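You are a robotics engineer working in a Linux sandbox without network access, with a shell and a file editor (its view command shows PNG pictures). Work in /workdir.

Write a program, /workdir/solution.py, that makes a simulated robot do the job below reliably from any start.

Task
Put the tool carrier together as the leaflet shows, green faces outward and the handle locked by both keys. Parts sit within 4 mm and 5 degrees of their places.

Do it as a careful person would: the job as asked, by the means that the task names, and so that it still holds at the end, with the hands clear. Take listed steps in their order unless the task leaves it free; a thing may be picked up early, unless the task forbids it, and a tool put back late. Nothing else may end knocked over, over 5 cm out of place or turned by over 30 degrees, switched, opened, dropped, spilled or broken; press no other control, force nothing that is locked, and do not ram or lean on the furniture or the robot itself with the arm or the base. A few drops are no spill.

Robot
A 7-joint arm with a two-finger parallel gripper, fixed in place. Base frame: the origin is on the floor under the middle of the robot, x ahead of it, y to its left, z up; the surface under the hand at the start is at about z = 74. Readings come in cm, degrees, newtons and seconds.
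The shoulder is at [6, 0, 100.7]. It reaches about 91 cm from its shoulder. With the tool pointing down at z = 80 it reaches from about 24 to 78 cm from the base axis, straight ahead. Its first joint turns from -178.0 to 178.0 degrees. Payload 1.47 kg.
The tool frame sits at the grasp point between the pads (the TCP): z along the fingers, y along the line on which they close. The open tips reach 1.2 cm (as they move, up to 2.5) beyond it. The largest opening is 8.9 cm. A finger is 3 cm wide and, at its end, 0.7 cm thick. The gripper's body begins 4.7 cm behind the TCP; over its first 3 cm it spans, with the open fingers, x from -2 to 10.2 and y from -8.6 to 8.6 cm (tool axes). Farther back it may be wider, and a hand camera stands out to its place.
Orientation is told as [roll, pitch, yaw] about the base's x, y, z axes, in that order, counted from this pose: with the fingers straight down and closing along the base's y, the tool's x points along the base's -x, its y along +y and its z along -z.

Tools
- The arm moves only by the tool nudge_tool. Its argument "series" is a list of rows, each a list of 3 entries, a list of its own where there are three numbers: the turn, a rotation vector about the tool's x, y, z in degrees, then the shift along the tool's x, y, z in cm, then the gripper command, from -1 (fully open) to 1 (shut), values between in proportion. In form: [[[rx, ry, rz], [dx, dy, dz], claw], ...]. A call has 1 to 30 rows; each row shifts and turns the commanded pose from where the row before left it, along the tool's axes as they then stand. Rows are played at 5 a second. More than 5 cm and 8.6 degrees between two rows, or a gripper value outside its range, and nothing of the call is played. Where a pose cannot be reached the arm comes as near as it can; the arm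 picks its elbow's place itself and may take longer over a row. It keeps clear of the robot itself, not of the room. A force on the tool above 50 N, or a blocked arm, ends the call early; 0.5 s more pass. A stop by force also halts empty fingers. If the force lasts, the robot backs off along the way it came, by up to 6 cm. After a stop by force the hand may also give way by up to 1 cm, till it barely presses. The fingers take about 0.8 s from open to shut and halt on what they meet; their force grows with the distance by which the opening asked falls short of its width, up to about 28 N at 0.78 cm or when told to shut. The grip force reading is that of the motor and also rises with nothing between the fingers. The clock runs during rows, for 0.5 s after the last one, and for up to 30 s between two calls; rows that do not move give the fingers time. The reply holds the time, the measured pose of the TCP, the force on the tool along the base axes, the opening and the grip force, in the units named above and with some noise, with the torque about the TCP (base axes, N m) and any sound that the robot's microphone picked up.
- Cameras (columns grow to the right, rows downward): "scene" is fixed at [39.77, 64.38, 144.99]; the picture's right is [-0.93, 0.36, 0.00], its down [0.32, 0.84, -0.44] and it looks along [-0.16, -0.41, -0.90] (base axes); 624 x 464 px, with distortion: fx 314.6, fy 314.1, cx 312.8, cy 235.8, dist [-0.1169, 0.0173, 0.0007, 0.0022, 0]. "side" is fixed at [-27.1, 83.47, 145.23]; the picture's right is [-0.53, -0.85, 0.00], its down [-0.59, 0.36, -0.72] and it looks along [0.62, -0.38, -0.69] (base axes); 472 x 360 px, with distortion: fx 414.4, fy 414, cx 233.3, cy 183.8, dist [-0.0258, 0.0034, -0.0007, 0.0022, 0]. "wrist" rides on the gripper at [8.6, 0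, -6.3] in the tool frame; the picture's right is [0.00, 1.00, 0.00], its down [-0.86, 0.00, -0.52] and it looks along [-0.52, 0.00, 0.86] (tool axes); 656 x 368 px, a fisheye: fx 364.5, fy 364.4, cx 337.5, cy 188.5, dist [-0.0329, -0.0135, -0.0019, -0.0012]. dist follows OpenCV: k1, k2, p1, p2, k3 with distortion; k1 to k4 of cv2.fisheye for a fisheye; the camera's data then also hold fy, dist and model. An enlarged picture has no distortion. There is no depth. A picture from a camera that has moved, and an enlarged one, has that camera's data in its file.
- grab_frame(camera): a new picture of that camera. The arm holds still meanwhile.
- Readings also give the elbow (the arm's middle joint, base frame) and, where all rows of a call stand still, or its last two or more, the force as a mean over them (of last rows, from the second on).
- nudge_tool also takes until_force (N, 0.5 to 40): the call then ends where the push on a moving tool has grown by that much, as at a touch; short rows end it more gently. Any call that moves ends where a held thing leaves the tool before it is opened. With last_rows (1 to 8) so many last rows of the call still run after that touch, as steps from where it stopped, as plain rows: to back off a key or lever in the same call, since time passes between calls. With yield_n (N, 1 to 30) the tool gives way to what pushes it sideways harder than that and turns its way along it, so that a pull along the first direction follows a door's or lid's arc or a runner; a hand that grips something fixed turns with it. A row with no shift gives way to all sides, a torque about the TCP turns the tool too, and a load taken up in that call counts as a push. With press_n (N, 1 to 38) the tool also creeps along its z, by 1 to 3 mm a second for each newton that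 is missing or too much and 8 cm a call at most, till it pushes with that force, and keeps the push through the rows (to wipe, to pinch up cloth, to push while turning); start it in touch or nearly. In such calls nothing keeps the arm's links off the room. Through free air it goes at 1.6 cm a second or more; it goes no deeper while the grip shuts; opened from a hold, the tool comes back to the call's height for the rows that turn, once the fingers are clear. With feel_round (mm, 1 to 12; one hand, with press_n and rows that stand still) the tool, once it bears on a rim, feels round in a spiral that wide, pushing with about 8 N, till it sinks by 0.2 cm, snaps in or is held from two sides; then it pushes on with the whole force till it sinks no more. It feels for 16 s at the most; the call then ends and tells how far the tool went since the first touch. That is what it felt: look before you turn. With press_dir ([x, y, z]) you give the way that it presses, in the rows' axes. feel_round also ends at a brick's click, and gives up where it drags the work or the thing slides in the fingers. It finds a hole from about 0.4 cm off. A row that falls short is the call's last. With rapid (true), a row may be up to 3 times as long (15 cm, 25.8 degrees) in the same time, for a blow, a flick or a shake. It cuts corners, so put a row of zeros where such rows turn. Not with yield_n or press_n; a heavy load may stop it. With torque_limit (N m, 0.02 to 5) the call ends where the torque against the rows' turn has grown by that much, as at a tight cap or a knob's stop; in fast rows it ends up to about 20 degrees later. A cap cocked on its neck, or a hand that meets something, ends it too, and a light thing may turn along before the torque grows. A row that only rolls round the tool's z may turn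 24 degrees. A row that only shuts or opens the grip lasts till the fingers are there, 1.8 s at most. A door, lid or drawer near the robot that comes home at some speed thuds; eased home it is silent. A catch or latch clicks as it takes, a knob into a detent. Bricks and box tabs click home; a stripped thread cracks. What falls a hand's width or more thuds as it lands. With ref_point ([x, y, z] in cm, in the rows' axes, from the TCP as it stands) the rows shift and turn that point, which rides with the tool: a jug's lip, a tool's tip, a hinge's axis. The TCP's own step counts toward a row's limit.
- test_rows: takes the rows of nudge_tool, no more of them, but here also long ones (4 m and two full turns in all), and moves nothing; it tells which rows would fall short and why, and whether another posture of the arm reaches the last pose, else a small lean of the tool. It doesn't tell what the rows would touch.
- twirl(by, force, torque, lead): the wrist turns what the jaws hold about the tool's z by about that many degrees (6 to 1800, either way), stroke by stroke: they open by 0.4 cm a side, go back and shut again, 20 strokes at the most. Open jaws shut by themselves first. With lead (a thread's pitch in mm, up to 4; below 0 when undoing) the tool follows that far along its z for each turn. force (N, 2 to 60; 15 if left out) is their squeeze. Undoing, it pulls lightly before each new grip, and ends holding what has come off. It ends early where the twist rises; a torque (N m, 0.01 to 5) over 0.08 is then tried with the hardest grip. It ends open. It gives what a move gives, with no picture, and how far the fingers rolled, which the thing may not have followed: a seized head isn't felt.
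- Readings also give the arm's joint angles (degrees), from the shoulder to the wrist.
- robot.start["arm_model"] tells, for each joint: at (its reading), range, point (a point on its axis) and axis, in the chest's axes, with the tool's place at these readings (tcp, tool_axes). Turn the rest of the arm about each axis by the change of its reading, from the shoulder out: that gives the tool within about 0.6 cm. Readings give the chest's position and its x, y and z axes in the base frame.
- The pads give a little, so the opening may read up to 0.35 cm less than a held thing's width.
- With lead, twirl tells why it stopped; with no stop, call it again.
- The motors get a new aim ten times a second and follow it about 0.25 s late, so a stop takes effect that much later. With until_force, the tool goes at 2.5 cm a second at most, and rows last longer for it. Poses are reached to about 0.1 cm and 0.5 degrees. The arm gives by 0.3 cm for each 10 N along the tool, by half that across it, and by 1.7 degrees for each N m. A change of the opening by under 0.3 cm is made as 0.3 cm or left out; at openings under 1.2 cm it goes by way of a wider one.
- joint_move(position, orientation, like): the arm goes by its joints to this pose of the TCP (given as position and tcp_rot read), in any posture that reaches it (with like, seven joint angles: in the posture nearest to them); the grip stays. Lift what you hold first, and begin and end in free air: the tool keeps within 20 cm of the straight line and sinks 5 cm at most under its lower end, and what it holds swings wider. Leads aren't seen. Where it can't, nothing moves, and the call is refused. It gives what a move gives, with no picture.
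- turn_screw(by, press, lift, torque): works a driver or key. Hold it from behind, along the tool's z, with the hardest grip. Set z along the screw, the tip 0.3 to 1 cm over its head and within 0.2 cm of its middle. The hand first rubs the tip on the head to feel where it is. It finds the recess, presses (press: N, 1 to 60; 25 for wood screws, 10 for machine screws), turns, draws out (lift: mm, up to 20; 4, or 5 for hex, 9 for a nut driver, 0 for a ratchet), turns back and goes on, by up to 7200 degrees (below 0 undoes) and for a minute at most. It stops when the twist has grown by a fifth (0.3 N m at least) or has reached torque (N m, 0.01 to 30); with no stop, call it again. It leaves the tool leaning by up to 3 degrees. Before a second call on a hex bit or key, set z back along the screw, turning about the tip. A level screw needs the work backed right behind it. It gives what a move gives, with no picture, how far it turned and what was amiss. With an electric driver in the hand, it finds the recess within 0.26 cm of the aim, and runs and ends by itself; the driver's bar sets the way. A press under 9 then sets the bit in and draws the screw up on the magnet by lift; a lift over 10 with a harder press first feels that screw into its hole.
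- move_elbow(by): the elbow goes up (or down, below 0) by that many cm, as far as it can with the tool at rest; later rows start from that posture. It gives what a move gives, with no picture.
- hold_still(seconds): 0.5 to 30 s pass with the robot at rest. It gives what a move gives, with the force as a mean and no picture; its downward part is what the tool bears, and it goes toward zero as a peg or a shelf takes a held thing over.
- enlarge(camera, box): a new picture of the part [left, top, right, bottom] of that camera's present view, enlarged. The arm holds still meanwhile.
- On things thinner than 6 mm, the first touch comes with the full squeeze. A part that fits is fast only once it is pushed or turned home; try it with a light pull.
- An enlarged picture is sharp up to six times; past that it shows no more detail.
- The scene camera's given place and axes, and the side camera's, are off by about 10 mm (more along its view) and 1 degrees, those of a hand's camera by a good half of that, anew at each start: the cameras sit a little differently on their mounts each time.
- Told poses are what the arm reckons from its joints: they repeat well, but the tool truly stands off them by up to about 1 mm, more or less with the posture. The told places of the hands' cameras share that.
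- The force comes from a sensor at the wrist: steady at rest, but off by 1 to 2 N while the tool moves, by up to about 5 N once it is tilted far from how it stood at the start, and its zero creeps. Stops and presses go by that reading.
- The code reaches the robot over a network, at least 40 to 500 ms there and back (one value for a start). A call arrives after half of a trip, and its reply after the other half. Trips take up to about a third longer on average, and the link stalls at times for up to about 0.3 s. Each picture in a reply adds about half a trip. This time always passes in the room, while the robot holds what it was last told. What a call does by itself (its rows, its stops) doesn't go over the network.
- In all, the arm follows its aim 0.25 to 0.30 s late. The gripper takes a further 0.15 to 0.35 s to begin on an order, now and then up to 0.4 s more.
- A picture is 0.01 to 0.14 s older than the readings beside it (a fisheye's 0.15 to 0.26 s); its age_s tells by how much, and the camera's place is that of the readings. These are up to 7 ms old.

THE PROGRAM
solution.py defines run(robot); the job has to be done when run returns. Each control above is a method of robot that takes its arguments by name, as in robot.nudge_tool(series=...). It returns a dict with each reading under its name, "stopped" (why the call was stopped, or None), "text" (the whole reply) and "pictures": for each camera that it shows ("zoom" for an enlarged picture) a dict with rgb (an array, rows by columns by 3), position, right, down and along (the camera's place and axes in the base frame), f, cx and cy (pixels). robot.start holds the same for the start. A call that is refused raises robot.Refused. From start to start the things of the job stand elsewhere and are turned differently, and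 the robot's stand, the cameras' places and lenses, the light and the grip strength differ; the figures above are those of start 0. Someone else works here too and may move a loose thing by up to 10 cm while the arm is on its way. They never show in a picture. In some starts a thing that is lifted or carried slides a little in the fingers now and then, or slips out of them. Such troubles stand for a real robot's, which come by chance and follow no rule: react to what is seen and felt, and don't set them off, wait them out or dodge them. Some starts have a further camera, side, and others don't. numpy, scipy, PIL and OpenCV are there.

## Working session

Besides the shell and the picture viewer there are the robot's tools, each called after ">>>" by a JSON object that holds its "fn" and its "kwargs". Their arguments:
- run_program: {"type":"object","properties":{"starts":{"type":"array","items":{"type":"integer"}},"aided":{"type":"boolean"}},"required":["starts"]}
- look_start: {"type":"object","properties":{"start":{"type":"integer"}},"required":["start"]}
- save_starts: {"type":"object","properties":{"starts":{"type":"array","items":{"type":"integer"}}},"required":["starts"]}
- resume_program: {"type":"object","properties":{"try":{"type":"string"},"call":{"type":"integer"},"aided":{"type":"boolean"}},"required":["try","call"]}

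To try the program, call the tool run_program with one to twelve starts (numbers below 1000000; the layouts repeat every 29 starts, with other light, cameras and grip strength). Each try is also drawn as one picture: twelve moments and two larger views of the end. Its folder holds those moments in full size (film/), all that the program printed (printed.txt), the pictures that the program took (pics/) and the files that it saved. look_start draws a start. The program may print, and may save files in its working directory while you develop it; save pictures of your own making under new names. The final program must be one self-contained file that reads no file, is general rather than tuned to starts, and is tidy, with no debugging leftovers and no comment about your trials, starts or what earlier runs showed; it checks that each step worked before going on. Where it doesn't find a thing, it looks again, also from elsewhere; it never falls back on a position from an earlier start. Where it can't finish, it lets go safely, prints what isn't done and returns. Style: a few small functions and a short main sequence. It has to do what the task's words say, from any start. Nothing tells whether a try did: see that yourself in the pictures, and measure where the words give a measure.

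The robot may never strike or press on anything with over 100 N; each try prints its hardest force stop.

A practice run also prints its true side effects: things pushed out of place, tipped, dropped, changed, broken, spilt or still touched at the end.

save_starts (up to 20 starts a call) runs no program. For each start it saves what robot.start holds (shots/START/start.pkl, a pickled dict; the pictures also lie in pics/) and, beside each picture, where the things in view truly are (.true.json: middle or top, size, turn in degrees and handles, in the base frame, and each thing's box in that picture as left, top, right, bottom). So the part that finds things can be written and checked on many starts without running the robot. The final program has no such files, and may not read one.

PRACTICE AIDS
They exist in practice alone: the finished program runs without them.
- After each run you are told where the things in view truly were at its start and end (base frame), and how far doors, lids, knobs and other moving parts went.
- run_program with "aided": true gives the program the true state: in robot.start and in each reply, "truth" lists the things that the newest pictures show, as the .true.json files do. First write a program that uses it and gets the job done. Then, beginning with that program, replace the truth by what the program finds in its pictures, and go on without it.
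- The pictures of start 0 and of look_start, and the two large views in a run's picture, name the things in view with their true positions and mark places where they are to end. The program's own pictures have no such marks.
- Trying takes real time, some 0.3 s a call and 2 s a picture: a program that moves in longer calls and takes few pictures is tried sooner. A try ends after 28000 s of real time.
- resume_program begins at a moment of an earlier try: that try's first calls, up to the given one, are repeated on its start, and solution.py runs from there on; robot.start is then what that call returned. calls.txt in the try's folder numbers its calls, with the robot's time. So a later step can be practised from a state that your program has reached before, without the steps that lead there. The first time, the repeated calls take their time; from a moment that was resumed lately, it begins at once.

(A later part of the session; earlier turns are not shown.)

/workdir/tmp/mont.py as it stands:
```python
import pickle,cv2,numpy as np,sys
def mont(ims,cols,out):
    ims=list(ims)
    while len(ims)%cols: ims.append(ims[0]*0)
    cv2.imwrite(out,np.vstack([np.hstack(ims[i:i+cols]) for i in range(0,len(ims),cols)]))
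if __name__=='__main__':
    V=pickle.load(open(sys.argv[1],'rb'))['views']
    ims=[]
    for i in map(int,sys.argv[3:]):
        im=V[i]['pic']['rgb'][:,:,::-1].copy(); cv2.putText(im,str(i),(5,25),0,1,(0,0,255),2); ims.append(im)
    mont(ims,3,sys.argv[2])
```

```bash
cd /workdir; cat src/50_plan.py src/hooks_dev.py
```

```text
# ---------------------------------------------------------------- planning

ROOM = 0.3
SAME, REVERSED = turn(), turn(z=180)

# The leaflet's steps: the part, and its place in the carrier's frame.
STEPS = ([("end", shift(9.3 * s) @ turn(z=90 * s)) for s in (-1, 1)]
         + [("slat", shift(0, y, 1.2)) for y in (0, -3.05, 3.05)]
         + [("side", shift(0, -5.235)), ("side", shift(0, 5.235) @ REVERSED)]
         + [("divider", shift(x, 0, 2.6) @ turn(z=90)) for x in (-3.4, 3.4)]
         + [("bit holder", shift(0, 0, 5.2)), ("handle bar", shift(0, 0, 11.7))]
         + [("key", shift(x, 0, 10.65) @ turn(z=90)) for x in (-10.46, 10.46)])

# Per shape: its thickness, the height of the finger tips on it, and the offsets and pitches to choose from.
GRIPS = {END: (1.4, 11.0, [0], [0, 10, 20, 30, 40, -10, -20]),
         SLAT: (3.0, 0.3, [-3.35], [-4]),
         SIDE: (1.2, 3.6, [0, 1, -1, 5.5, -5.5], [10, 0, 20, 30, -10]),
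         DIVIDER: (0.8, 1.65, [-2.0, -2.4, 2.0, 2.4], [25, 30, 35, -25, -30]),
         HOLDER: (2.4, 0.25, [-0.8, -0.5, -1.2], [10, 5, 15, 20]),
         BAR: (1.8, 0.25, [-11.5], [55, 50, 45, 40, 30, 20]),
         KEY: (0.8, 4.5, [0], [0, 8, -8])}
SLIDE = 23.6


def grips(shape, tips=None):
    """Rows of a cost and a tool pose in the part's frame."""
    width, low, offsets, pitches = GRIPS[shape]
    for offset, pitch, flip in product(offsets, pitches, (SAME, REVERSED)):
        height = (tips or low) + 1.55 * abs(np.sin(np.radians(pitch)))
        yield (0.02 * abs(offset - offsets[0]) + (0.05 if shape is BAR else 0.004) * abs(pitch - pitches[0]),
               shift(z=height) @ flip @ DOWN @ shift(offset) @ turn(y=pitch) @ shift(z=-tip_depth(width)))


def clearance(solid, pose, points):
    near = points[abs(points - apply(pose, solid.middle)).max(1) < solid.size.max() / 2 + 6]
    return solid.distances(apply(inv(pose), near)).min(initial=5.0)


def hand_room(tool, width, points):
    """How far the hand and the wrist stay from the points."""
    wrist = norm(points - wrist_joint(tool), axis=1).min(initial=11.0) - 6
    return min(wrist, clearance(gripper(round(width, 1)), tool, points))


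def strain(tool, width, points, wanted):
    """0 for a tool pose with all the room it wants; 10 or more for one that will not do."""
    spare = spare_reach(tool)
    if spare < 0.4 or abs(polar(tool)[3]) > 166:
        return 20.0
    room = hand_room(tool, width, points)
    return 10.0 * (room < 0.08) + max(0, 1 - room / wanted) + 0.3 * max(0, 1 - spare / 4)


def leaned(tool, angle):
    return tool @ shift(z=1) @ turn(x=angle) @ shift(z=-1)


def best_grip(part, place, points, tips=None):
    """The cost, grip, opening, lean and turn of the place that suit both ends of a move best."""
    width, options = GRIPS[part.shape][0], []
    for cost, grip in grips(part.shape, tips):
        leans = (0, 4, -4, 8, -8) if spare_reach(part.pose @ grip) < 1 else (0,)
        taking = min((strain(leaned(part.pose @ grip, lean), width + extra, points, 2.0) + 0.1 * (2 - extra)
                      + 0.05 * abs(lean), width + extra, lean) for extra in (2.0, 0.9) for lean in leans)
        for flip in (SAME,) if part.shape in LOPSIDED or taking[0] > 10 else (SAME, REVERSED):
            putting = strain(place @ flip @ grip, width + 0.5, points, 0.7)
            if part.shape is BAR:
                start = place @ flip @ shift(SLIDE * np.sign(grip[0, 3])) @ grip
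                putting += strain(start, width, points, 4.0)
            options.append((cost + taking[0] + putting, grip, *taking[1:], flip))
    return min(options, key=lambda option: option[0])


def within_reach(tool):
    """The pose, drawn towards the shoulder as far as the arm needs it."""
    inward = shift(*0.5 * unit((SHOULDER - tool[:3, 3]) * [1, 1, 0]))
    while spare_reach(tool) < 0.4 and polar(tool)[1] > 45:
        tool = inward @ tool
    return tool


def route(start, goal, width, points, held=None):
    """Legs that go up, round and down, as low as is safe."""
    options = []
    for rise in range(0, 30, 3):
        height = max(start[2, 3], goal[2, 3]) + rise
        a, b = (within_reach(shift(z=height - T[2, 3]) @ T) for T in (start, goal))
        legs = [line(start, a), sweep(a, b), line(b, goal)]
        room = min(hand_room(tool, width, points) for tool in legs[1])
        if held:
            room = min([room] + [clearance(held.shape, tool @ inv(start) @ held.pose, points) for tool in legs[1]])
        options.append((min(room, 1.5) - 0.01 * rise, legs))
        if room > 1.5:
            break
    return max(options, key=lambda option: option[0])[1]


def distance_map(points):
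    """How far each cell of the table lies from the nearest point."""
    cells = np.rint((points[:, :2] - GRID[0, 0]) / CELL).astype(int)
    free = np.ones(GRID.shape[:2], bool)
    free[tuple(cells[((cells >= 0) & (cells < free.shape)).all(1)].T)] = False
    return ndimage.distance_transform_edt(free) * CELL


def table_spots(length, width):
    """Poses all over the table in front of the arm, and the cells that a rectangle covers at each."""
    poses = np.array([around(bearing, radius, TABLE) @ turn(z=yaw) for radius in np.arange(32, 64, 1.5)
                      for bearing in np.arange(-50, 95, 85 / radius) for yaw in range(0, 180, 10)])
    area = np.array(list(product(np.linspace(-0.5, 0.5, 13) * length, np.linspace(-0.5, 0.5, 8) * width, [0], [1])))
    cells = np.rint(((poses[:, :2] @ area.T).transpose(0, 2, 1) - GRID[0, 0]) / CELL).astype(np.int16)
    return poses, (cells[..., 0], cells[..., 1])


def clouds(parts, *more):
    return np.vstack([part.cloud() for part in parts] + list(more))


def end_order(site, parts, clutter):
    """The cost of the best way to stand the ends up at the site, which end goes first, and the site turned to suit."""
    options = []
    for ends, flip in product(permutations([p for p in parts if p.shape is END]), (SAME, REVERSED)):
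        rest = [p for p in parts if p.shape is not END]
        first, second = (end.at(site @ flip @ place) for end, (_, place) in zip(ends, STEPS))
        cost = 10 * (clearance(END, first.pose, ends[1].cloud()) < 1)
        cost += best_grip(ends[0], first.pose, clouds(rest + [ends[1]], clutter))[0]
        cost += best_grip(ends[1], second.pose, clouds(rest + [first], clutter))[0]
        options.append((cost, ends[0], site @ flip))
    return min(options, key=lambda option: option[0])


def later_cost(site, parts, clutter):
    """How awkward the remaining parts are to fetch once the ends stand at the site."""
    ends = [Part("end", END, site @ place) for _, place in STEPS[:2]]
    cost = 0
    for part in parts:
        places = [place for name, place in STEPS if name == part.name]
        if places and part.shape is not END:
            others = [p for p in parts if p is not part and p.shape is not END and ORDER[p.name] >= ORDER[part.name]]
            cost += min(best_grip(part, site @ place, clouds(ends + others, clutter))[0] for place in places[:1])
    return cost


ORDER = {name: k for k, (name, _) in enumerate(STEPS + [("stand", None)])}


def in_the_way(site, parts):
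    """The small parts that lie where the carrier is to stand."""
    return [p for p in parts if p.shape in (SLAT, HOLDER)
            and (abs(apply(inv(site), p.cloud())[:, :2]) < [12.2, 7.6]).all(1).any()]


def choose_site(parts, clutter, bare):
    """Where to build: on bare table, with room round it and for the bar, and few parts to clear away."""
    poses, cells = table_spots(22.8, 13.6)
    fixed = distance_map(clouds([p for p in parts if p.shape not in (END, SLAT, HOLDER)]))[cells].min(1)
    edge = bare[cells].min(1)
    cost = 100.0 * (np.minimum(fixed, edge) < 1.2) + 2 * ramp(fixed, 6, 1) + 1.5 * ramp(edge, 5, 1)
    for part in parts:
        if part.shape in (SLAT, HOLDER):
            apart = distance_map(part.cloud())[cells].min(1)
            cost += np.where(apart < 1.2, 2.0, ramp(apart, 4, 1))
    outward = poses[:, :2, 3] - SHOULDER[:2]
    cost += 0.03 * abs(norm(outward, axis=1) - 48) + 4 * ramp(abs((unit(outward) * poses[:, :2, 0]).sum(1)), 0.4, 1)
    options = []
    for k in np.argsort(cost)[:3000]:
        if len(options) > 7 or options and cost[k] + 5 > min(option[0] for option in options):
            break
        if all(gap(poses[k], option[1])[0] + gap(poses[k], option[1])[1] / 5 > 5 for option in options):
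            left = [p for p in parts if p not in in_the_way(poses[k], parts)]
            options.append((cost[k] + later_cost(poses[k], left, clutter), poses[k], left))
            note("site", cost[k], options[-1][0], poses[k][:2, 3], heading(poses[k][:, 0]), len(parts) - len(left))
    ranked = [(total, *end_order(site, left, clutter)) for total, site, left in sorted(options, key=lambda o: o[0])[:3]]
    note("ends", [(round(r[0], 1), round(r[1], 1)) for r in ranked])
    return min(ranked, key=lambda r: r[0] + r[1])[2:]


def choose_parking(part, site, parts, clutter, bare):
    """A free spot for a part that is in the way."""
    poses, cells = table_spots(*part.shape.size[:2])
    others = [p for p in parts if p is not part]
    carrier = apply(site, np.array(list(product(range(-12, 13), range(-7, 8), range(0, 16, 3))), float))
    room = np.minimum(distance_map(clouds(others, carrier)), bare - 1)[cells].min(1)
    cost = 10 * ramp(room, 5, 0) + 0.04 * norm(poses[:, :3, 3] - part.middle(), axis=1)
    points = clouds(others, clutter, carrier)
    return min(poses[np.argsort(cost)[:12]], key=lambda pose: min(
        strain(pose @ grip, GRIPS[part.shape][0] + 2, points, 2.0) for _, grip in grips(part.shape)))


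import pickle, time, traceback, os
SHAPES = dict(END=END, SLAT=SLAT, SIDE=SIDE, DIVIDER=DIVIDER, HOLDER=HOLDER, BAR=BAR, KEY=KEY, STAND=STAND)
class Counted:
    def __init__(s, robot): s.r, s.calls, s.pics, s.start, s.log, s.Refused = robot, 0, 0, robot.start, [], robot.Refused
    def __getattr__(s, k):
        def f(**a):
            rep = getattr(s.r, k)(**a); s.calls += 1
            s.log.append((k, a, {x: y for x, y in rep.items() if x != 'pictures'}))
            if rep.get('truth'): s.truth = rep['truth']
            if rep.get('stopped'): note('   STOP', s.calls, rep['stopped'][:60])
            elif 'sound' in rep['text'] or 'hear' in rep['text']: note('   SOUND', s.calls, rep['text'][-200:])
            return rep
        return f
def dump(bench):
    ix = lambda p: None if p is None else bench.parts.index(p)
    return dict(mount=bench.mount, parts=[(p.name, [k for k, v in SHAPES.items() if v is p.shape][0], p.pose) for p in bench.parts],
                built=[ix(p) for p in bench.built], site=bench.site, held=ix(bench.held), in_hand=bench.in_hand,
                first=ix(getattr(bench, 'first', None)), width=bench.arm.width, calls=bench.arm.robot.calls)
def load(bench, d):
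    bench.parts = [Part(n, SHAPES[k], T) for n, k, T in d['parts']]
    bench.built = [bench.parts[k] for k in d['built']]
    for k in ('held', 'first'): setattr(bench, k, None if d[k] is None else bench.parts[d[k]])
    for k in ('mount', 'site', 'in_hand', 'clutter', 'bare'): setattr(bench, k, d.get(k))
    bench.arm.width = d['width']; bench.arm.robot.calls = d['calls'] - 1
N = [0]
def snapshot(bench, what):
    v = bench.last; N[0] += 1
    LOG[-1] += ' #%d' % N[0]
    if what == 'measure' and hasattr(bench.arm.robot, 'truth'):
        h = bench.held; t = min(bench.arm.robot.truth, key=lambda t: norm(h.middle() - t['centre']))
        c = h.cloud()
        note('   truth', t['name'], t['centre'] - h.middle(), 'tilt', t['tilt'], 'z', np.array(t['foot_top_z']) - [c[:, 2].min(), c[:, 2].max()])
    open('log.txt', 'w').write('\n'.join(LOG) + '\n')
    pickle.dump(dict(dump(bench), jpg=cv2.imencode('.png', v.rgb)[1], f=v.focus, c=v.centre, told=v.told, opening=v.opening), open('snap%03d.pkl' % N[0], 'wb'))
def save(bench, k):
    pickle.dump(dict(dump(bench), clutter=bench.clutter, bare=bench.bare), open('state%s.pkl' % k, 'wb'))
    note('== state', k, 'call', bench.arm.robot.calls, 'cpu', round(time.process_time()))
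def run(robot):
    bench = Bench(Counted(robot))
    try:
        if RESUME:
            load(bench, pickle.load(open('/workdir/runs/%s/state%d.pkl' % RESUME, 'rb'))); bench.arm.raise_elbow()
        else:
            look_round(bench); clear_site(bench); save(bench, 0)
        for step in range(len(bench.built), UNTIL):
            do_step(bench, step); save(bench, step + 1)
    except Exception:
        note(traceback.format_exc()[-700:]); print(LOG[-1][-150:])
    open('log.txt', 'w').write('\n'.join(LOG) + '\n')
    pickle.dump(bench.arm.robot.log, open('calls.pkl', 'wb'))
```

```bash
cd /workdir; cat src/60_work.py
```

```text
# ---------------------------------------------------------------- handling

TOUR = ([(bearing, 69, 0, 31) for bearing in range(100, -60, -22)] + [(b, 46, -90, 14) for b in (-35, 0, 35, 70)]
        + [(b, 50, 90, 14) for b in (75, 45, 15, -15)])
AS_TAKEN = np.array([0.08, 0.05, 0.03, 0.1, 0.25, 0.1])
IN_SLOT = np.array([0.1, 0.1, 0.03, 1.0, 0.3, 0.5])
PLAY = {END: [0.3, 0.3, 0.02, 0.2, 0.05, 2], SLAT: [0.2, 0.2, 0.02, 0.1, 0.1, 1], SIDE: [0.2, 0.2, 0.1, 0.4, 0.4, 1],
        DIVIDER: [0.1, 0.1, 0.1, 0.4, 0.4, 1], HOLDER: [0.1, 0.2, 0.1, 0.4, 0.4, 1], BAR: [0.3, 0.1, 0.05, 0.4, 0.2, 0.5],
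        KEY: [0.1, 0.1, 0.2, 1, 1, 2]}
AS_ONE = np.array([0.3, 0.3, 0.05, 0.05, 0.05, 0.6])


class Bench:
    """The arm, and what is known of the things on the table."""

    def __init__(self, robot):
        self.arm = Arm(robot)
        self.mount = np.eye(4)
        self.parts, self.built = [], []
        self.clutter, self.bare, self.site = np.zeros((0, 3)), None, None
        self.held, self.in_hand = None, None

    def points(self, without=None):
        return clouds([p for p in self.parts if p not in (self.held, without)], self.clutter)

    def moved(self, stopped):
        """Lets the held part follow the hand; a stop is a trouble."""
        if self.held:
            self.held.pose = self.arm.pose @ self.in_hand
        if stopped:
            raise Trouble(stopped)

    def travel(self, goal, width=None):
        legs = route(self.arm.pose, goal, self.arm.opening, self.points(), self.held)
        poses = [pose for leg in legs for pose in leg + [leg[-1]] * 2]
        self.moved(self.arm.play(poses, width, rest=0))
        if gap(self.arm.pose, goal)[0] > 2:
            raise Trouble("the arm did not get there")

    def view(self, width=380):
        self.last = View(self.arm.picture(width), self.arm.opening, self.mount)
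        return self.last

    def view_of(self, spot, roll, pitch, height):
        self.travel(within_reach(aimed(spot, roll, pitch, height)))
        self.arm.raise_elbow()
        return self.view(460)


def look_round(bench):
    """Tours the table with the wrist camera and finds the kit."""
    bench.moved(bench.arm.go(shift(z=113 - bench.arm.pose[2, 3]) @ bench.arm.pose))
    views = [bench.view_of(around(bearing, radius, TABLE)[:3, 3], roll, pitch, 47) for bearing, radius, roll, pitch in TOUR]
    bench.mount, parts, bench.clutter, bench.bare = survey(tuple(views))
    bench.parts = unpacked(parts)
    note("mount", untwist(bench.mount), len(bench.parts))


def sight(bench, part):
    """Measures a part from where the hand is; tells whether it is there."""
    views, before = [bench.view()], part.pose
    if part.shape in (DIVIDER, KEY) and part not in bench.built:
        stand = [p for p in bench.parts if p.shape in (STAND, DIVIDER, KEY) and p not in bench.built]
        settle([(stand, part.pose, AS_ONE), ([part], part.pose, IN_SLOT)], views, bench.parts)
    else:
        settle([([part], part.pose, ON_TABLE)], views, bench.parts)
    score = likeness(part, views, bench.parts)
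    note("  sight", part.name, score, untwist(inv(before) @ part.pose))
    snapshot(bench, "sight")
    return score > 0.5


def pick(bench, part, place, tips=None):
    """Takes a part so that it can go to this place; gives the turn of the place that suits the grip."""
    arm, thickness = bench.arm, GRIPS[part.shape][0]
    cost, grip, width, lean, flip = best_grip(part, place, bench.points(part), tips)
    note("pick", part.name, cost, grip[:3, 3], np.degrees(np.arcsin(grip[2, 0])), width, lean, polar(part.pose @ grip))
    depth = part.shape.corners[:, 2].max() - (tips or GRIPS[part.shape][1])
    bench.travel(within_reach(shift(z=depth + 5) @ leaned(part.pose @ grip, lean)), width)
    if not sight(bench, part):
        raise Trouble(f"the {part.name} is not where it was")
    tool = leaned(part.pose @ grip, lean)
    bench.moved(arm.go(shift(z=depth + 0.5) @ tool))
    bench.moved(arm.go(tool, 0.5, until_force=6))
    arm.jaws(0)
    note("  grip", arm.opening, arm.force, untwist(inv(tool) @ arm.pose))
    if abs(arm.opening - thickness + 0.1) > 0.35:
        arm.jaws(width)
        raise Trouble(f"the {part.name} is not in the fingers")
    bench.held = part
    bench.in_hand = twist(untwist(inv(arm.pose) @ part.pose @ grip) * [1, 0, 1, 0, 1, 0]) @ inv(grip)
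    bench.moved(arm.go(within_reach(shift(z=2.5) @ arm.pose), 0.7))
    return flip


def measure(bench, drag=0.0):
    """Measures how the held part sits in the fingers, and where the carrier stands as seen from here."""
    part, views = bench.held, [bench.view()]
    before, carrier = bench.in_hand, [p for p in bench.built if p is not part]
    slack = AS_TAKEN * [1, 1, 1, 1, 5 if part.shape is BAR else 1, 1]
    refit([part], bench.arm.pose @ shift(z=1.5), slack, [1.0, 0, 1.0, 0, 8, 0], views, bench.parts)
    ref = carrier[0].pose if carrier else np.eye(4)
    if carrier:
        refit(carrier, carrier_frame(bench), AS_ONE, [drag + 0.8, 0.8, 0, 0, 0, 2.5], views, bench.parts)
    bench.in_hand = inv(bench.arm.pose) @ part.pose
    note("  measure", likeness(part, views, bench.parts), untwist(shift(z=-1.5) @ bench.in_hand @ inv(before) @ shift(z=1.5)),
         "carrier", untwist(inv(bench.site) @ carrier[0].pose @ inv(ref) @ bench.site) if carrier else "")
    snapshot(bench, "measure")


def bring(bench, pose, step=3.5, **guard):
    """Moves the held part to a pose."""
    bench.moved(bench.arm.go(pose @ inv(bench.in_hand), step, **guard))


def wriggle(bench, pose, sway):
    """Sways the held part across its way while easing it on towards the pose."""
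    arm, start = bench.arm, bench.arm.pose
    way = unit(pose[:3, 3] - bench.held.pose[:3, 3])
    first, second = np.delete(pose[:3, :3].T, abs(way @ pose[:3, :3]).argmax(), 0)
    moves = [0.35 * t * way + sway * (np.sin(6 * np.pi * t) * first + 0.5 * np.sin(4 * np.pi * t) * second)
             for t in np.arange(1, 25) / 24]
    arm.play([shift(*move) @ start for move in moves], until_force=9)
    bench.moved(None)
    note("  wriggle", untwist(inv(pose) @ bench.held.pose), arm.force)


def lower(bench, pose, step=0.15, sways=(0.12, 0.22)):
    """Moves the held part to a pose, wriggling it where it catches; gives how far it fell short."""
    for sway in (*sways, None):
        bench.arm.go(pose @ inv(bench.in_hand), step, until_force=3)
        bench.moved(None)
        short = gap(pose, bench.held.pose)[0]
        note("  lower", untwist(inv(pose) @ bench.held.pose), bench.arm.force)
        if short < 0.25 or sway is None:
            return short
        wriggle(bench, pose, sway)


def let_go(bench, rise):
    arm, part = bench.arm, bench.held
    arm.jaws(GRIPS[part.shape][0] + 0.6)
    bench.held = None
    bench.moved(arm.go(shift(z=2) @ arm.pose, 0.7, rest=0))
    bench.moved(arm.go(within_reach(shift(z=rise) @ arm.pose), 1.5))


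def set_down(bench, place):
    """Stands the held part on the table."""
    bench.travel(shift(z=2.5) @ place @ inv(bench.in_hand))
    measure(bench)
    bring(bench, shift(z=1.0) @ place, 0.8)
    bring(bench, shift(z=0.4) @ place)
    if lower(bench, shift(z=-0.08) @ place, sways=()) > 0.35:
        raise Trouble(f"the {bench.held.name} did not come down on the table")
    bench.held.pose = place
    let_go(bench, 3)


def inspect(bench):
    """Measures each part of the carrier from two sides."""
    spot = carrier_frame(bench)[:3, 3] + [0, 0, 5]
    views = [bench.view_of(spot, roll, pitch, 31) for roll, pitch in ((-35, 10), (35, 28))]
    before = [p.pose for p in bench.built]
    refit(bench.built, carrier_frame(bench), AS_ONE, [2.4, 1.6, 0, 0, 0, 6], views, bench.parts)
    settle([([p], p.pose, PLAY[p.shape]) for p in bench.built], views, bench.parts)
    frame = carrier_frame(bench)
    for p, b, (_, place) in zip(bench.built, before, STEPS):
        off = untwist(inv(place) @ inv(frame) @ p.pose)
        if abs(off[5]) > 90:
            off = untwist(inv(place) @ inv(frame) @ p.pose @ REVERSED)
        note("  inspect", p.name, likeness(p, views, bench.parts), "moved", untwist(inv(b) @ p.pose), "off", off)
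    snapshot(bench, "inspect")


# ---------------------------------------------------------------- the steps

def spanning(a, b, height):
    """The level frame midway between two points whose x axis runs from the first to the second."""
    return shift(*(a + b)[:2] / 2, height) @ turn(z=heading(b - a))


def carrier_frame(bench):
    if len(bench.built) < 2:
        return bench.built[0].pose @ inv(STEPS[0][1]) if bench.built else bench.site
    first, second = bench.built[:2]
    return spanning(first.point(), second.point(), first.pose[2, 3])


def seat(bench, step):
    """Where a step's part belongs, going by the parts that are to hold it."""
    (name, place), built = STEPS[step], bench.built
    x, y, z = place[:3, 3]
    height = carrier_frame(bench)[2, 3] + z if built else TABLE
    if name == "side":
        return spanning(built[0].point(-y, 0, 3.2), built[1].point(y, 0, 3.2), height) @ (SAME if y < 0 else REVERSED)
    if name == "divider":
        return spanning(built[5].point(x, 0, 6.4), built[6].point(-x, 0, 6.4), height)
    if name == "bit holder":
        return spanning(built[7].point(z=3.5), built[8].point(z=3.5), height)
    if name == "handle bar":
        return spanning(built[0].point(z=12.8), built[1].point(z=12.8), height)
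    if name == "key":
        bar = built[10]
        sign = np.sign(bar.pose[:3, 0] @ carrier_frame(bench)[:3, 0])
        return shift(*bar.point(sign * x, 0, 2.2)[:2], height) @ turn(z=heading(bar.pose[:, 0]) + 90)
    return carrier_frame(bench) @ place


def loose(bench, name):
    parts = [p for p in bench.parts if p.name == name and p not in bench.built]
    if not parts:
        raise Trouble(f"no {name} was found")
    return parts


def easiest(bench, step, tips=None):
    return min(loose(bench, STEPS[step][0]), key=lambda p: best_grip(p, seat(bench, step), bench.points(p), tips)[0])


def clear_site(bench):
    bench.first, bench.site = choose_site(bench.parts, bench.clutter, bench.bare)
    for part in in_the_way(bench.site, bench.parts):
        place = choose_parking(part, bench.site, bench.parts, bench.clutter, bench.bare)
        set_down(bench, place @ pick(bench, part, place))


def stand_end(bench, step):
    part = bench.first if step == 0 else loose(bench, "end")[0]
    place = seat(bench, step) @ shift(y=-ROOM * step)
    pick(bench, part, place)
    set_down(bench, place)
    bench.built.append(part)


def push_slats(bench):
    """Pushes the outer slats in until the sides have room beside them."""
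    arm = bench.arm
    for _ in range(3):
        frame = carrier_frame(bench)
        edges = [apply(inv(frame), slat.cloud())[:, 1] for slat in bench.built[2:5]]
        note("push_slats", np.min(edges), np.max(edges))
        sides = [side for side in (-1, 1) if np.max(side * np.array(edges)) > 4.68]
        if not sides:
            return
        for side in sides:
            options = [frame @ shift(0, 6.6 * side, 2.1 + tip_depth(0)) @ flip @ DOWN @ shift(x)
                       for flip in (SAME, REVERSED) for x in (0, -1, -2, -3)]
            tool = min(options, key=lambda T: strain(T, 0, bench.points(), 1.0)
                       + strain(shift(*-1.4 * side * frame[:3, 1]) @ T, 0, clouds(bench.built[:2]), 1.0))
            bench.travel(shift(z=8) @ tool, 0)
            bench.moved(arm.go(tool, 0.5, until_force=5))
            arm.go(shift(*-1.33 * side * frame[:3, 1]) @ tool, 0.15, until_force=5)
            bench.moved(arm.play(line(arm.pose, tool, 0.7) + line(tool, shift(z=8) @ tool)))
        inspect(bench)
    raise Trouble("the slats do not lie close together")


def true_end(bench):
    """Shifts the second end until it stands square with the first and at the right distance."""
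    first, second = bench.built[:2]
    for _ in range(3):
        place = first.pose @ inv(STEPS[0][1]) @ STEPS[1][1]
        off = untwist(inv(place) @ second.pose)
        note("true_end", off)
        if abs(off[0]) < 0.12 and abs(off[1]) + 0.09 * abs(off[5]) < 0.12:
            return
        arm = bench.arm
        _, grip, width, _, _ = best_grip(second, place, bench.points(second))
        bench.travel(shift(z=5) @ second.pose @ grip, width)
        bench.moved(arm.go(shift(z=1) @ second.pose @ grip, 1.5))
        bench.moved(arm.go(second.pose @ grip, 0.5))
        arm.jaws(0)
        bench.held, bench.in_hand = second, inv(grip)
        bench.in_hand = twist(untwist(inv(arm.pose) @ second.pose @ grip) * [1, 0, 1, 0, 1, 0]) @ inv(grip)
        bring(bench, shift(z=0.15) @ place, 0.1)
        lower(bench, shift(z=-0.05) @ place, sways=())
        second.pose = place
        let_go(bench, 3)
        inspect(bench)
    raise Trouble("the ends do not stand square")


# Per part: the heights above its seat at which it is measured on the way down, the last just clear of what guides it.
STAGES = {"slat": (16.0, 2.2), "side": (9.0, 3.5), "divider": (6.0, 4.15), "bit holder": (3.0, 1.0), "key": (6.5, 3.6)}


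def drop_in(bench, step):
    """Lowers a slat, side, divider, bit holder or key into its seat."""
    name = STEPS[step][0]
    beside = name == "slat" and step > 2
    tips, above = (0.75, 0.8) if beside else (None, 0.0)
    part = easiest(bench, step, tips)
    flip = pick(bench, part, shift(z=above) @ seat(bench, step), tips)
    high, low = STAGES[name]
    bench.travel(shift(z=high) @ seat(bench, step) @ flip @ inv(bench.in_hand))
    measure(bench)
    bring(bench, shift(z=high - 0.5) @ seat(bench, step) @ flip)
    bring(bench, shift(z=low + 0.8) @ seat(bench, step) @ flip, 0.5, until_force=4)
    measure(bench)
    place = seat(bench, step) @ flip
    bring(bench, shift(z=low + 0.4) @ place)
    bring(bench, shift(z=low) @ place)
    short = lower(bench, shift(z=above or -0.06) @ place, 0.15 if low > 2 else 0.08)
    if short > 0.3:
        measure(bench)
        raise Trouble(f"the {name} did not go in")
    part.pose = place
    let_go(bench, 12 if name != "key" else 2)
    bench.built.append(part)


# How far short of its place the bar is halted for a look, and the offsets of its tip that are tried where it catches.
BAR_STOPS = (21.5, 20.5, 18.5, 15.0, 10.0, 4.6, 2.9, 2.0, 1.0, 0.0)
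BAR_OFFSETS = ((0, 0.07), (0.06, 0.05), (-0.06, 0.05), (0, 0.15), (0, -0.02), (0.12, 0.08), (-0.12, 0.08))


def slide_bar(bench, home, back, start, stop, offset):
    """Lines the held bar up at one distance from its home and slides it to the other; tells whether it went freely."""
    arm, bar = bench.arm, bench.held
    bring(bench, home @ shift(back * start), 0.4, rest=3)
    error = apply(home, np.array([back * (start - 12), *offset])) - bar.point(-12 * back)
    way, free = -back * home[:3, 0], arm.force
    entering = any(start > mouth > stop for mouth in (22, 3.4))
    aim = shift(*entering * np.clip(error, -0.1, 0.1) + 0.12 * way * np.sign(start - stop)) @ arm.aim
    goal = shift(*way * ((start - stop) - (aim - arm.pose)[:3, 3] @ way)) @ aim
    t0 = [apply(inv(home), bar.point() + k * way)[1:] for k in (12, -6)]
    arm.play([aim] + line(aim, goal, 0.12 if entering else 0.3), rest=3, until_force=5)
    bench.moved(None)
    note("  slide", stop, offset, *t0, *[apply(inv(home), bar.point() + k * way)[1:] for k in (12, -6)], (free - arm.force) @ way)
    return (free - arm.force) @ way < 1.3


def thread_bar(bench, step):
    """Slides the bar through both ends, held by its tail."""
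    bar = easiest(bench, step)
    flip = pick(bench, bar, seat(bench, step))
    back = np.sign(inv(bench.in_hand)[0, 3])
    bench.travel(seat(bench, step) @ flip @ shift(back * SLIDE) @ inv(bench.in_hand))
    free, catches, length = True, 0, 0
    while True:
        measure(bench, length)
        home = seat(bench, step) @ flip
        short = back * (inv(home) @ bar.pose)[0, 3]
        if abs(short) < 0.12:
            break
        catches += not free or short < 0.6
        if catches > 25:
            raise Trouble("the handle bar catches in a hole")
        stop = next((stop for stop in BAR_STOPS if stop < short - 0.25 * free), 0.0)
        start = min(short + 1.1 * (not free), 23.1)
        free = slide_bar(bench, home, back, start, stop, BAR_OFFSETS[catches % len(BAR_OFFSETS)])
        length = abs(short - stop)
    bench.arm.jaws(GRIPS[BAR][0] + 0.8)
    bench.held = None
    bench.built.append(bar)
    bench.moved(bench.arm.go(bench.arm.pose @ shift(z=-5), 1.0))


def do_step(bench, step):
    name = STEPS[step][0]
    if name == "end":
        stand_end(bench, step)
    elif name == "handle bar":
        thread_bar(bench, step)
    else:
        if step == 5:
            push_slats(bench)
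            true_end(bench)
        drop_in(bench, step)
    inspect(bench)
```

>>> {"fn": "run_program", "kwargs": {"starts": [1,3,4,5], "aided": true}}

```text
start 1: the program ran to its end; ended at 136 s after 60 calls; force stops 0; side effects: none; picture: runs/025_start1/film.png
truly, at the start (base frame, cm): carrier end middle [54.0, 8.3, 81.5], turned -97.0 degrees; carrier end middle [64.9, -11.1, 81.5], turned 151.0 degrees; floor slat middle [50.4, -26.5, 74.7], turned 1.0 degrees; floor slat middle [47.1, -37.1, 74.7], turned -167.0 degrees; floor slat middle [49.0, -12.3, 74.7], turned -12.0 degrees; carrier side middle [57.1, 24.3, 77.2], turned 3.0 degrees; carrier divider middle [38.7, 7.4, 76.4], turned 0.0 degrees; handle key middle [38.7, -1.4, 77.3], turned 0.0 degrees; carrier side middle [55.0, 30.0, 77.2], turned -177.0 degrees; carrier divider middle [43.5, 7.3, 76.4], turned 0.0 degrees; handle key middle [43.5, -1.5, 77.3], turned 0.0 degrees; bit holder middle [60.4, 2.3, 74.8], turned 171.0 degrees; handle bar middle [54.0, 18.4, 75.1], turned -6.0 degrees; slotted stand middle [41.1, 5.0, 74.9], turned -90.0 degrees
truly, at the end (base frame, cm): carrier end middle [54.0, 8.3, 81.5], turned -97.0 degrees; carrier end middle [64.9, -11.1, 81.5], turned 151.0 degrees; floor slat middle [44.9, -18.8, 74.7], turned 1.0 degrees; floor slat middle [47.1, -37.1, 74.7], turned -167.0 degrees; floor slat middle [62.5, -29.1, 74.7], turned 82.0 degrees; carrier side middle [57.1, 24.3, 77.2], turned 3.0 degrees; carrier divider middle [38.7, 7.4, 76.4], turned 0.0 degrees; handle key middle [38.7, -1.4, 77.3], turned 0.0 degrees; carrier side middle [55.0, 30.0, 77.2], turned -177.0 degrees; carrier divider middle [43.5, 7.3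, 76.4], turned 0.0 degrees; handle key middle [43.5, -1.5, 77.3], turned 0.0 degrees; bit holder middle [60.4, 2.3, 74.8], turned 171.0 degrees; handle bar middle [54.0, 18.4, 75.1], turned -6.0 degrees; walnut rail middle [46.7, -44.5, 74.9], turned -1.0 degrees; walnut rail middle [46.7, -52.5, 74.9], turned 1.0 degrees; walnut rail middle [62.7, -52.5, 74.9], turned -89.0 degrees
File "solution.py", line 1049, in pick
    raise Trouble(f"the {part.name} is not in the fingers")
<run_path>.Trouble: the slat is not in the fingers

start 3: the program ran to its end; ended at 385 s after 158 calls; force stops 0; side effects: tt slat2 is still touched; picture: runs/025_start3/film.png
truly, at the start (base frame, cm): carrier end middle [56.7, 12.1, 81.5], turned -83.0 degrees; carrier end middle [58.3, -25.5, 81.5], turned -164.0 degrees; floor slat middle [38.8, -10.8, 74.7], turned -26.0 degrees; floor slat middle [41.5, -21.7, 74.7], turned -12.0 degrees; floor slat middle [39.0, -34.6, 74.7], turned 26.0 degrees; carrier side middle [49.7, 22.6, 77.2], turned 9.0 degrees; carrier divider middle [37.4, 12.6, 76.4], turned -2.0 degrees; handle key middle [37.1, 3.8, 77.3], turned -2.0 degrees; carrier side middle [43.5, 28.1, 77.2], turned -178.0 degrees; carrier divider middle [42.2, 12.5, 76.4], turned -2.0 degrees; handle key middle [41.9, 3.7, 77.3], turned -2.0 degrees; bit holder middle [58.9, 0.1, 74.8], turned -143.0 degrees; handle bar middle [47.8, 35.5, 75.1], turned 4.0 degrees; slotted stand middle [39.7, 10.2, 74.9], turned -92.0 degrees
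truly, at the end (base frame, cm): carrier end middle [63.6, -24.9, 81.5], turned -141.0 degrees; carrier end middle [49.8, -35.9, 81.5], turned 39.0 degrees; floor slat middle [56.7, -30.2, 75.9], turned 38.0 degrees; floor slat middle [58.5, -32.9, 75.9], turned 39.0 degrees; floor slat middle [54.8, -28.2, 77.3], turned 38.0 degrees; carrier side middle [49.7, 22.6, 77.2], turned 9.0 degrees; carrier divider middle [37.4, 12.6, 76.4], turned -2.0 degrees; handle key middle [37.1, 3.8, 77.3], turned -2.0 degrees; carrier side middle [43.5, 28.1, 77.2], turned -178.0 degrees; carrier divider middle [42.2, 12.5, 76.4], turned -2.0 degrees; handle key middle [41.9, 3.7, 77.3], turned -2.0 degrees; bit holder middle [58.9, 0.1, 74.8], turned -143.0 degrees; handle bar middle [47.8, 35.5, 75.1], turned 4.0 degrees; walnut rail middle [41.7, -44.5, 74.9], turned -1.0 degrees; walnut rail middle [57.7, -52.5, 74.9], turned -89.0 degrees; blue bench tray middle [79.3, -42.6, 75.1], turned -92.0 degrees
~~^^^^^^^^^^^^^
  File "solution.py", line 1267, in drop_in
    raise Trouble(f"the {name} did not go in")
<run_path>.Trouble: the slat did not go in

start 4: the program ran to its end; ended at 239 s after 96 calls; force stops 0; side effects: tt end1 is still touched; tt slat0 is still touched; picture: runs/025_start4/film.png
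truly, at the start (base frame, cm): carrier end middle [55.7, 26.3, 81.5], turned -74.0 degrees; carrier end middle [57.9, -8.9, 81.5], turned 159.0 degrees; floor slat middle [40.6, 3.3, 74.7], turned -17.0 degrees; floor slat middle [38.8, -6.5, 74.7], turned -7.0 degrees; floor slat middle [43.6, -17.0, 74.7], turned -22.0 degrees; carrier side middle [46.1, 36.9, 77.2], turned -2.0 degrees; carrier divider middle [35.2, 27.3, 76.4], turned 3.0 degrees; handle key middle [35.7, 18.5, 77.3], turned 3.0 degrees; carrier side middle [42.2, 42.2, 77.2], turned -178.0 degrees; carrier divider middle [40.0, 27.6, 76.4], turned 3.0 degrees; handle key middle [40.5, 18.8, 77.3], turned 3.0 degrees; bit holder middle [54.1, 14.9, 74.8], turned -69.0 degrees; handle bar middle [52.2, 51.0, 75.1], turned 0.0 degrees; slotted stand middle [37.7, 25.1, 74.9], turned -87.0 degrees; carrier leaflet middle [76.6, 15.9, 87.3], turned -84.0 degrees
truly, at the end (base frame, cm): carrier end middle [60.5, -9.5, 81.5], turned -129.0 degrees; carrier end middle [49.4, -23.2, 81.5], turned 51.0 degrees; floor slat middle [55.0, -16.2, 79.9], turned 51.0 degrees; floor slat middle [38.8, -6.5, 74.7], turned -7.0 degrees; floor slat middle [47.6, 8.8, 74.7], turned -28.0 degrees; carrier side middle [46.1, 36.9, 77.2], turned -2.0 degrees; carrier divider middle [35.2, 27.3, 76.4], turned 3.0 degrees; handle key middle [35.7, 18.5, 77.3], turned 3.0 degrees; carrier side middle [42.2, 42.2, 77.2], turned -178.0 degrees; carrier divider middle [40.0, 27.6, 76.4], turned 3.0 degrees; handle key middle [40.5, 18.8, 77.3], turned 3.0 degrees; bit holder middle [54.1, 14.9, 74.8], turned -69.0 degrees; handle bar middle [52.2, 51.0, 75.1], turned 0.0 degrees; walnut rail middle [41.7, -29.5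, 74.9], turned -1.0 degrees; walnut rail middle [57.7, -37.5, 74.9], turned -89.0 degrees; walnut rail middle [41.7, -37.5, 74.9], turned 1.0 degrees
stopped in row 27: the force on the tool changed by as much as was asked; the commanded pose now lies on the row's line, as far along as the tool got

start 5: the program ran to its end; ended at 809 s after 382 calls; force stops 0; side effects: tt key0 is still touched; picture: runs/025_start5/film.png
truly, at the start (base frame, cm): carrier end middle [30.6, 50.0, 81.5], turned -40.0 degrees; carrier end middle [56.9, 29.3, 81.5], turned -135.0 degrees; floor slat middle [54.2, 40.4, 74.7], turned -33.0 degrees; floor slat middle [39.3, 21.6, 74.7], turned 71.0 degrees; floor slat middle [52.7, 7.7, 74.7], turned -139.0 degrees; carrier side middle [24.9, 58.0, 77.2], turned 22.0 degrees; carrier divider middle [23.5, 31.7, 76.4], turned 52.0 degrees; handle key middle [30.4, 26.3, 77.3], turned 52.0 degrees; carrier side middle [10.7, 55.3, 77.2], turned -132.0 degrees; carrier divider middle [26.4, 35.5, 76.4], turned 52.0 degrees; handle key middle [33.4, 30.1, 77.3], turned 52.0 degrees; bit holder middle [42.0, 37.2, 74.8], turned -64.0 degrees; handle bar middle [15.2, 66.7, 75.1], turned 49.0 degrees; slotted stand middle [26.9, 32.1, 74.9], turned -38.0 degrees
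truly, at the end (base frame, cm): carrier end middle [58.8, 21.1, 81.5], turned 98.0 degrees; carrier end middle [56.5, 38.1, 81.5], turned -82.0 degrees; floor slat middle [57.7, 29.6, 75.9], turned 98.0 degrees; floor slat middle [60.7, 30.0, 75.9], turned 98.0 degrees; floor slat middle [54.6, 29.1, 75.9], turned 98.0 degrees; carrier side middle [62.8, 30.4, 77.2], turned 98.0 degrees; carrier divider middle [58.1, 26.2, 78.5], turned 98.0 degrees; handle key middle [59.0, 19.2, 87.5], turned -81.0 degrees; carrier side middle [52.5, 28.8, 77.2], turned -82.0 degrees; carrier divider middle [57.2, 33.0, 78.5], turned 98.0 degrees; handle key middle [33.4, 30.1, 77.3], turned 52.0 degrees; bit holder middle [57.7, 29.6, 80.0], turned 97.0 degrees; handle bar middle [57.6, 29.6, 86.8], turned 98.0 degrees; walnut rail middle [61.0, 5.1, 74.9], turned 44.0 degrees; walnut rail middle [77.9, 10.7, 74.9], turned -44.0 degrees; walnut rail middle [66.6, -0.6, 74.9], turned 46.0 degrees
~~~^^^^^^^^^^^^^
  File "solution.py", line 1267, in drop_in
    raise Trouble(f"the {name} did not go in")
<run_path>.Trouble: the key did not go in
```

```bash
cd /workdir/runs; tail -n 32 025_start1/log.txt | cut -c1-170; echo ======; tail -n 25 025_start3/log.txt | cut -c1-170
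```

```text
pick slat 0.00 [3.18 0.   2.89] -4.00 5.00 0 [-16.18  41.57  76.89   3.92  -0.27   3.99]
  sight slat 0.87 [ 0.02  0.03 -0.   -0.    0.    0.14] #1
   go [-0.   -0.03 -0.02  0.01 -0.    0.18] [-0.1  0.2 -0.3] 
   go [ 0.03 -0.07  0.01  0.01 -0.    0.18] [-0.5 -0.1 -0.3] 
  grip 2.99 [-0.5 -0.1 -0.2] [ 0.03 -0.07  0.    0.01 -0.    0.18]
   go [ 0.04  0.09  0.02  0.   -0.    0.  ] [-0.3  0.2 -1.1] 
   refit slat 94.00 94.00 [ 0.   -0.   -0.02  0.   -0.07  0.  ]
  measure 0.76 [-0.   -0.   -0.01 -0.    0.02 -0.01] carrier  #2
   truth floor slat [ 0.05  0.07 -0.01] tilt 0 z [ 0.01 -0.03]
   go [ 0.03  0.04  0.02 -0.08  0.13  0.25] [ 0.   0.1 -0.3] 
   go [-0.01  0.07 -0.02 -0.08  0.13  0.25] [-0.3 -0.1 -0.4] 
   STOP 50 stopped in row 5: the force on the tool changed by as much a
   go [-0.05  0.04 -0.09 -0.08  0.03  0.25] [-0.2 -0.1 -0.2] stopped in row 5: the force on the tool changed by as much a
  lower [ 0.05  0.06  0.09  0.1   0.03 -0.24] [-0.2 -0.1 -0.2]
   go [-0.    0.04 -0.08 -0.   -0.   -0.  ] [-0.4  0.1 -0.5] 
   go [-0.01 -0.03  0.05 -0.   -0.   -0.  ] [-0.2  0.2 -0.5] 
pick slat 0.00 [3.18 0.   2.89] -4.00 5.00 0 [ -29.03   54.39   76.89 -149.78    2.01   -3.46]
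  sight slat 0.87 [ 0.03  0.04 -0.01 -0.   -0.    0.14] #3
   go [ 0.    0.05 -0.02 -0.08 -0.    0.22] [-0.3  0.4 -0.4] 
   go [-0.06 -0.01 -0.04 -0.08 -0.    0.22] [-0.3  0.2 -0.1] 
  grip 0.00 [-0.3  0.4 -0.1] [-0.05  0.   -0.05 -0.08 -0.    0.22]
Traceback (most recent call last):
  File "solution.py", line 1379, in run
    look_round(bench); clear_site(bench); save(bench, 0)
                       ~~~~~~~~~~^^^^^^^
  File "solution.py", line 1185, in clear_site
    set_down(bench, place @ pick(bench, part, place))
                            ~~~~^^^^^^^^^^^^^^^^^^^^
  File "solution.py", line 1049, in pick
    raise Trouble(f"the {part.name} is not in the fingers")
<run_path>.Trouble: the slat is not in the fingers

======
   go [-0.12 -0.02 -0.66  0.01 -0.23  0.12] [ 0.1 -0.2  0.2] stopped in row 7: the force on the tool changed by as much a
  lower [ 0.09 -0.02  0.66 -0.   -0.23 -0.12] [ 0.1 -0.2  0.2]
  wriggle [-0.01 -0.06  0.59 -0.1  -0.23 -0.32] [-1.3  0.4  5.6]
   STOP 155 stopped in row 4: the force on the tool changed by as much a
   go [-0.02 -0.08 -0.6   0.33 -0.33  0.32] [-0.1 -0.3  1.4] stopped in row 4: the force on the tool changed by as much a
  lower [-0.   -0.08  0.58 -0.3  -0.33 -0.34] [-0.1 -0.3  1.4]
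  wriggle [-0.1  -0.06  0.55 -0.6  -0.53 -0.36] [ 0.1 -0.3  5. ]
   STOP 157 stopped in row 3: the force on the tool changed by as much a
   go [ 0.11 -0.04 -0.6   0.63 -0.53  0.32] [-0.1 -0.2  0.8] stopped in row 3: the force on the tool changed by as much a
  lower [-0.12 -0.05  0.56 -0.6  -0.53 -0.36] [-0.1 -0.2  0.8]
   refit slat 139.16 139.23 [ 0.09  0.01 -0.08 -0.    0.27  0.01]
   refit end 205.45 205.25 [ 0. -0. -0. -0.  0. -0.]
  measure 0.80 [ 0.01 -0.   -0.02  0.    0.12  0.03] carrier [ 0.04 -0.03 -0.01  0.    0.    0.06] #20
   truth floor slat [ 0.   -0.02  0.03] tilt 1 z [ 0.11 -0.04]
Traceback (most recent call last):
  File "solution.py", line 1381, in run
    do_step(bench, step); save(bench, step + 1)
    ~~~~~~~^^^^^^^^^^^^^
  File "solution.py", line 1330, in do_step
    drop_in(bench, step)
    ~~~~~~~^^^^^^^^^^^^^
  File "solution.py", line 1267, in drop_in
    raise Trouble(f"the {name} did not go in")
<run_path>.Trouble: the slat did not go in
```

```bash
cd /workdir; cat dev/snap.py dev/zoom.py dev/common.py; tail -n 22 runs/025_start4/log.txt | cut -c1-170
```

```text
from common import *
def load_snap(run,k):
    d=pickle.load(open(f'/workdir/runs/{run}/snap{k:03d}.pkl','rb'))
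    T=d['told']
    pic=dict(rgb=cv2.imdecode(d['jpg'],1),f=d['f'],cx=d['c'][0],cy=d['c'][1],right=T[:3,0],down=T[:3,1],along=T[:3,2],position=T[:3,3])
    v=View(pic,d['opening'],d['mount']); parts=[Part(n,SHAPES[k],T) for n,k,T in d['parts']]
    return d,v,parts
if __name__=='__main__':
    ims=[]
    for k in map(int,sys.argv[2:]):
        d,v,parts=load_snap(sys.argv[1],k); im=draw(v,parts); cv2.putText(im,str(k),(5,25),0,1,(0,0,255),2); ims.append(im)
    mont(ims,min(3,len(ims)),'../tmp/m.png')
def back(v,pose,px,axis,val):
    T=inv(pose)@v.pose; r=T[:3,:3]@np.r_[(np.array(px)-v.centre)/v.focus,1]; o=T[:3,3]
    return o+r*(val-o[axis])/r[axis]
def profile(v,pose,y,z,xs):
    """colour steps along the part's x at given y,z"""
    P=apply(pose,np.c_[xs,np.full(len(xs),y),np.full(len(xs),z)])
    c=sum(sample(v.smooth,v.pixels(P+d*pose[:3,1])) for d in (-.1,0,.1))/3
    g=norm(np.gradient(c,axis=0),axis=1); k=np.where((g==ndimage.maximum_filter1d(g,7))&(g>0.25*np.percentile(g,98)))[0]
    return [(round(float(xs[i]),2),round(float(g[i]),2)) for i in k]
from snap import *
# zoom.py run x y w k...
run=sys.argv[1]; x,y,w=map(int,sys.argv[2:5]); z=max(1,round(600/w)); A=[];B=[]
for k in map(int,sys.argv[5:]):
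    d,v,parts=load_snap(run,k); s=np.s_[(y-w//2)*z:(y+w//2)*z,(x-w//2)*z:(x+w//2)*z]
    A.append(draw(v,parts,z)[s]); B.append(draw(v,[],z)[s])
cv2.imwrite('../tmp/m.png',np.vstack([np.hstack(A),np.hstack(B)]))
import sys,pickle,json,time,glob
sys.path.insert(0,'/workdir'); sys.path.insert(0,'/workdir/tmp')
import numpy as np, cv2
import solution as S
from solution import *
from mont import mont
from lay import things
NAMES={'carrier end':'end','floor slat':'slat','carrier side':'side','bit holder':'bit holder','handle bar':'handle bar','slotted stand':'stand','carrier divider':'divider','handle key':'key'}
def true_pose(t):
    n=NAMES[t['name']]; T=shift(*t['centre'][:2],t['foot_top_z'][0])@turn(z=t['yaw'])
    if n=='end': T=T@shift(-0.7)@turn(z=-90)
    if n in('divider','key'): T=T@turn(z=90)
    return n,T
def draw(view,parts,z=1):
    im=cv2.resize(view.rgb[:,:,::-1],None,fx=z,fy=z,interpolation=cv2.INTER_CUBIC).copy()
    for p in parts:
        for t in traces(p,[view],parts,0.1):
            for q in t.pixels: cv2.circle(im,tuple(np.round(((q+.5)*z-.5)*4).astype(int)),3,(255,0,0),-1,cv2.LINE_AA,2)
    m=cv2.resize(view.clear,None,fx=z,fy=z); im[cv2.morphologyEx(m,cv2.MORPH_GRADIENT,np.ones((2,2)))>0.2]=(0,255,255)
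    return im
  grip 3.00 [-0.1  0.1 -0.2] [ 0.02  0.02 -0.01 -0.01  0.1  -0.13]
   go [-0.02  0.02  0.   -0.   -0.1   0.  ] [-0.2 -0.1 -0.8] 
   refit slat 47.19 56.20 [-0.24  0.04 -0.64 -0.   -6.93 -0.01]
   refit end 257.62 257.17 [ 0.   -0.02  0.    0.   -0.   -0.09]
  measure 0.53 [-0.23 -0.01 -0.63 -0.   -7.02  0.01] carrier [ 0.03  0.04 -0.06 -0.   -0.01  0.  ] #10
   truth floor slat [ 0.23  0.24 -0.34] tilt 2 z [ 0.41 -1.18]
   go [ 0.01 -0.03 -0.04  0.01 -0.12 -0.14] [-0.2 -0.2 -0.6] 
   STOP 96 stopped in row 27: the force on the tool changed by as much 
   go [-0.13 -0.02 -0.59  0.01 -0.32 -0.14] [ 0.  -0.1  0.7] stopped in row 27: the force on the tool changed by as much 
0, in do_step
    drop_in(bench, step)
    ~~~~~~~^^^^^^^^^^^^^
  File "solution.py", line 1259, in drop_in
    bring(bench, shift(z=low + 0.8) @ seat(bench, step) @ flip, 0.5, until_force=4)
    ~~~~~^^^^^^^^^^^^^^^^^^^^^^^^^^^^^^^^^^^^^^^^^^^^^^^^^^^^^^^^^^^^^^^^^^^^^^^^^^
  File "solution.py", line 1073, in bring
    bench.moved(bench.arm.go(pose @ inv(bench.in_hand), step, **guard))
    ~~~~~~~~~~~^^^^^^^^^^^^^^^^^^^^^^^^^^^^^^^^^^^^^^^^^^^^^^^^^^^^^^^^
  File "solution.py", line 991, in moved
    raise Trouble(stopped)
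<run_path>.Trouble: stopped in row 27: the force on the tool changed by as much as was asked; the commanded pose now lies on the row's line, as far along as the tool got
```

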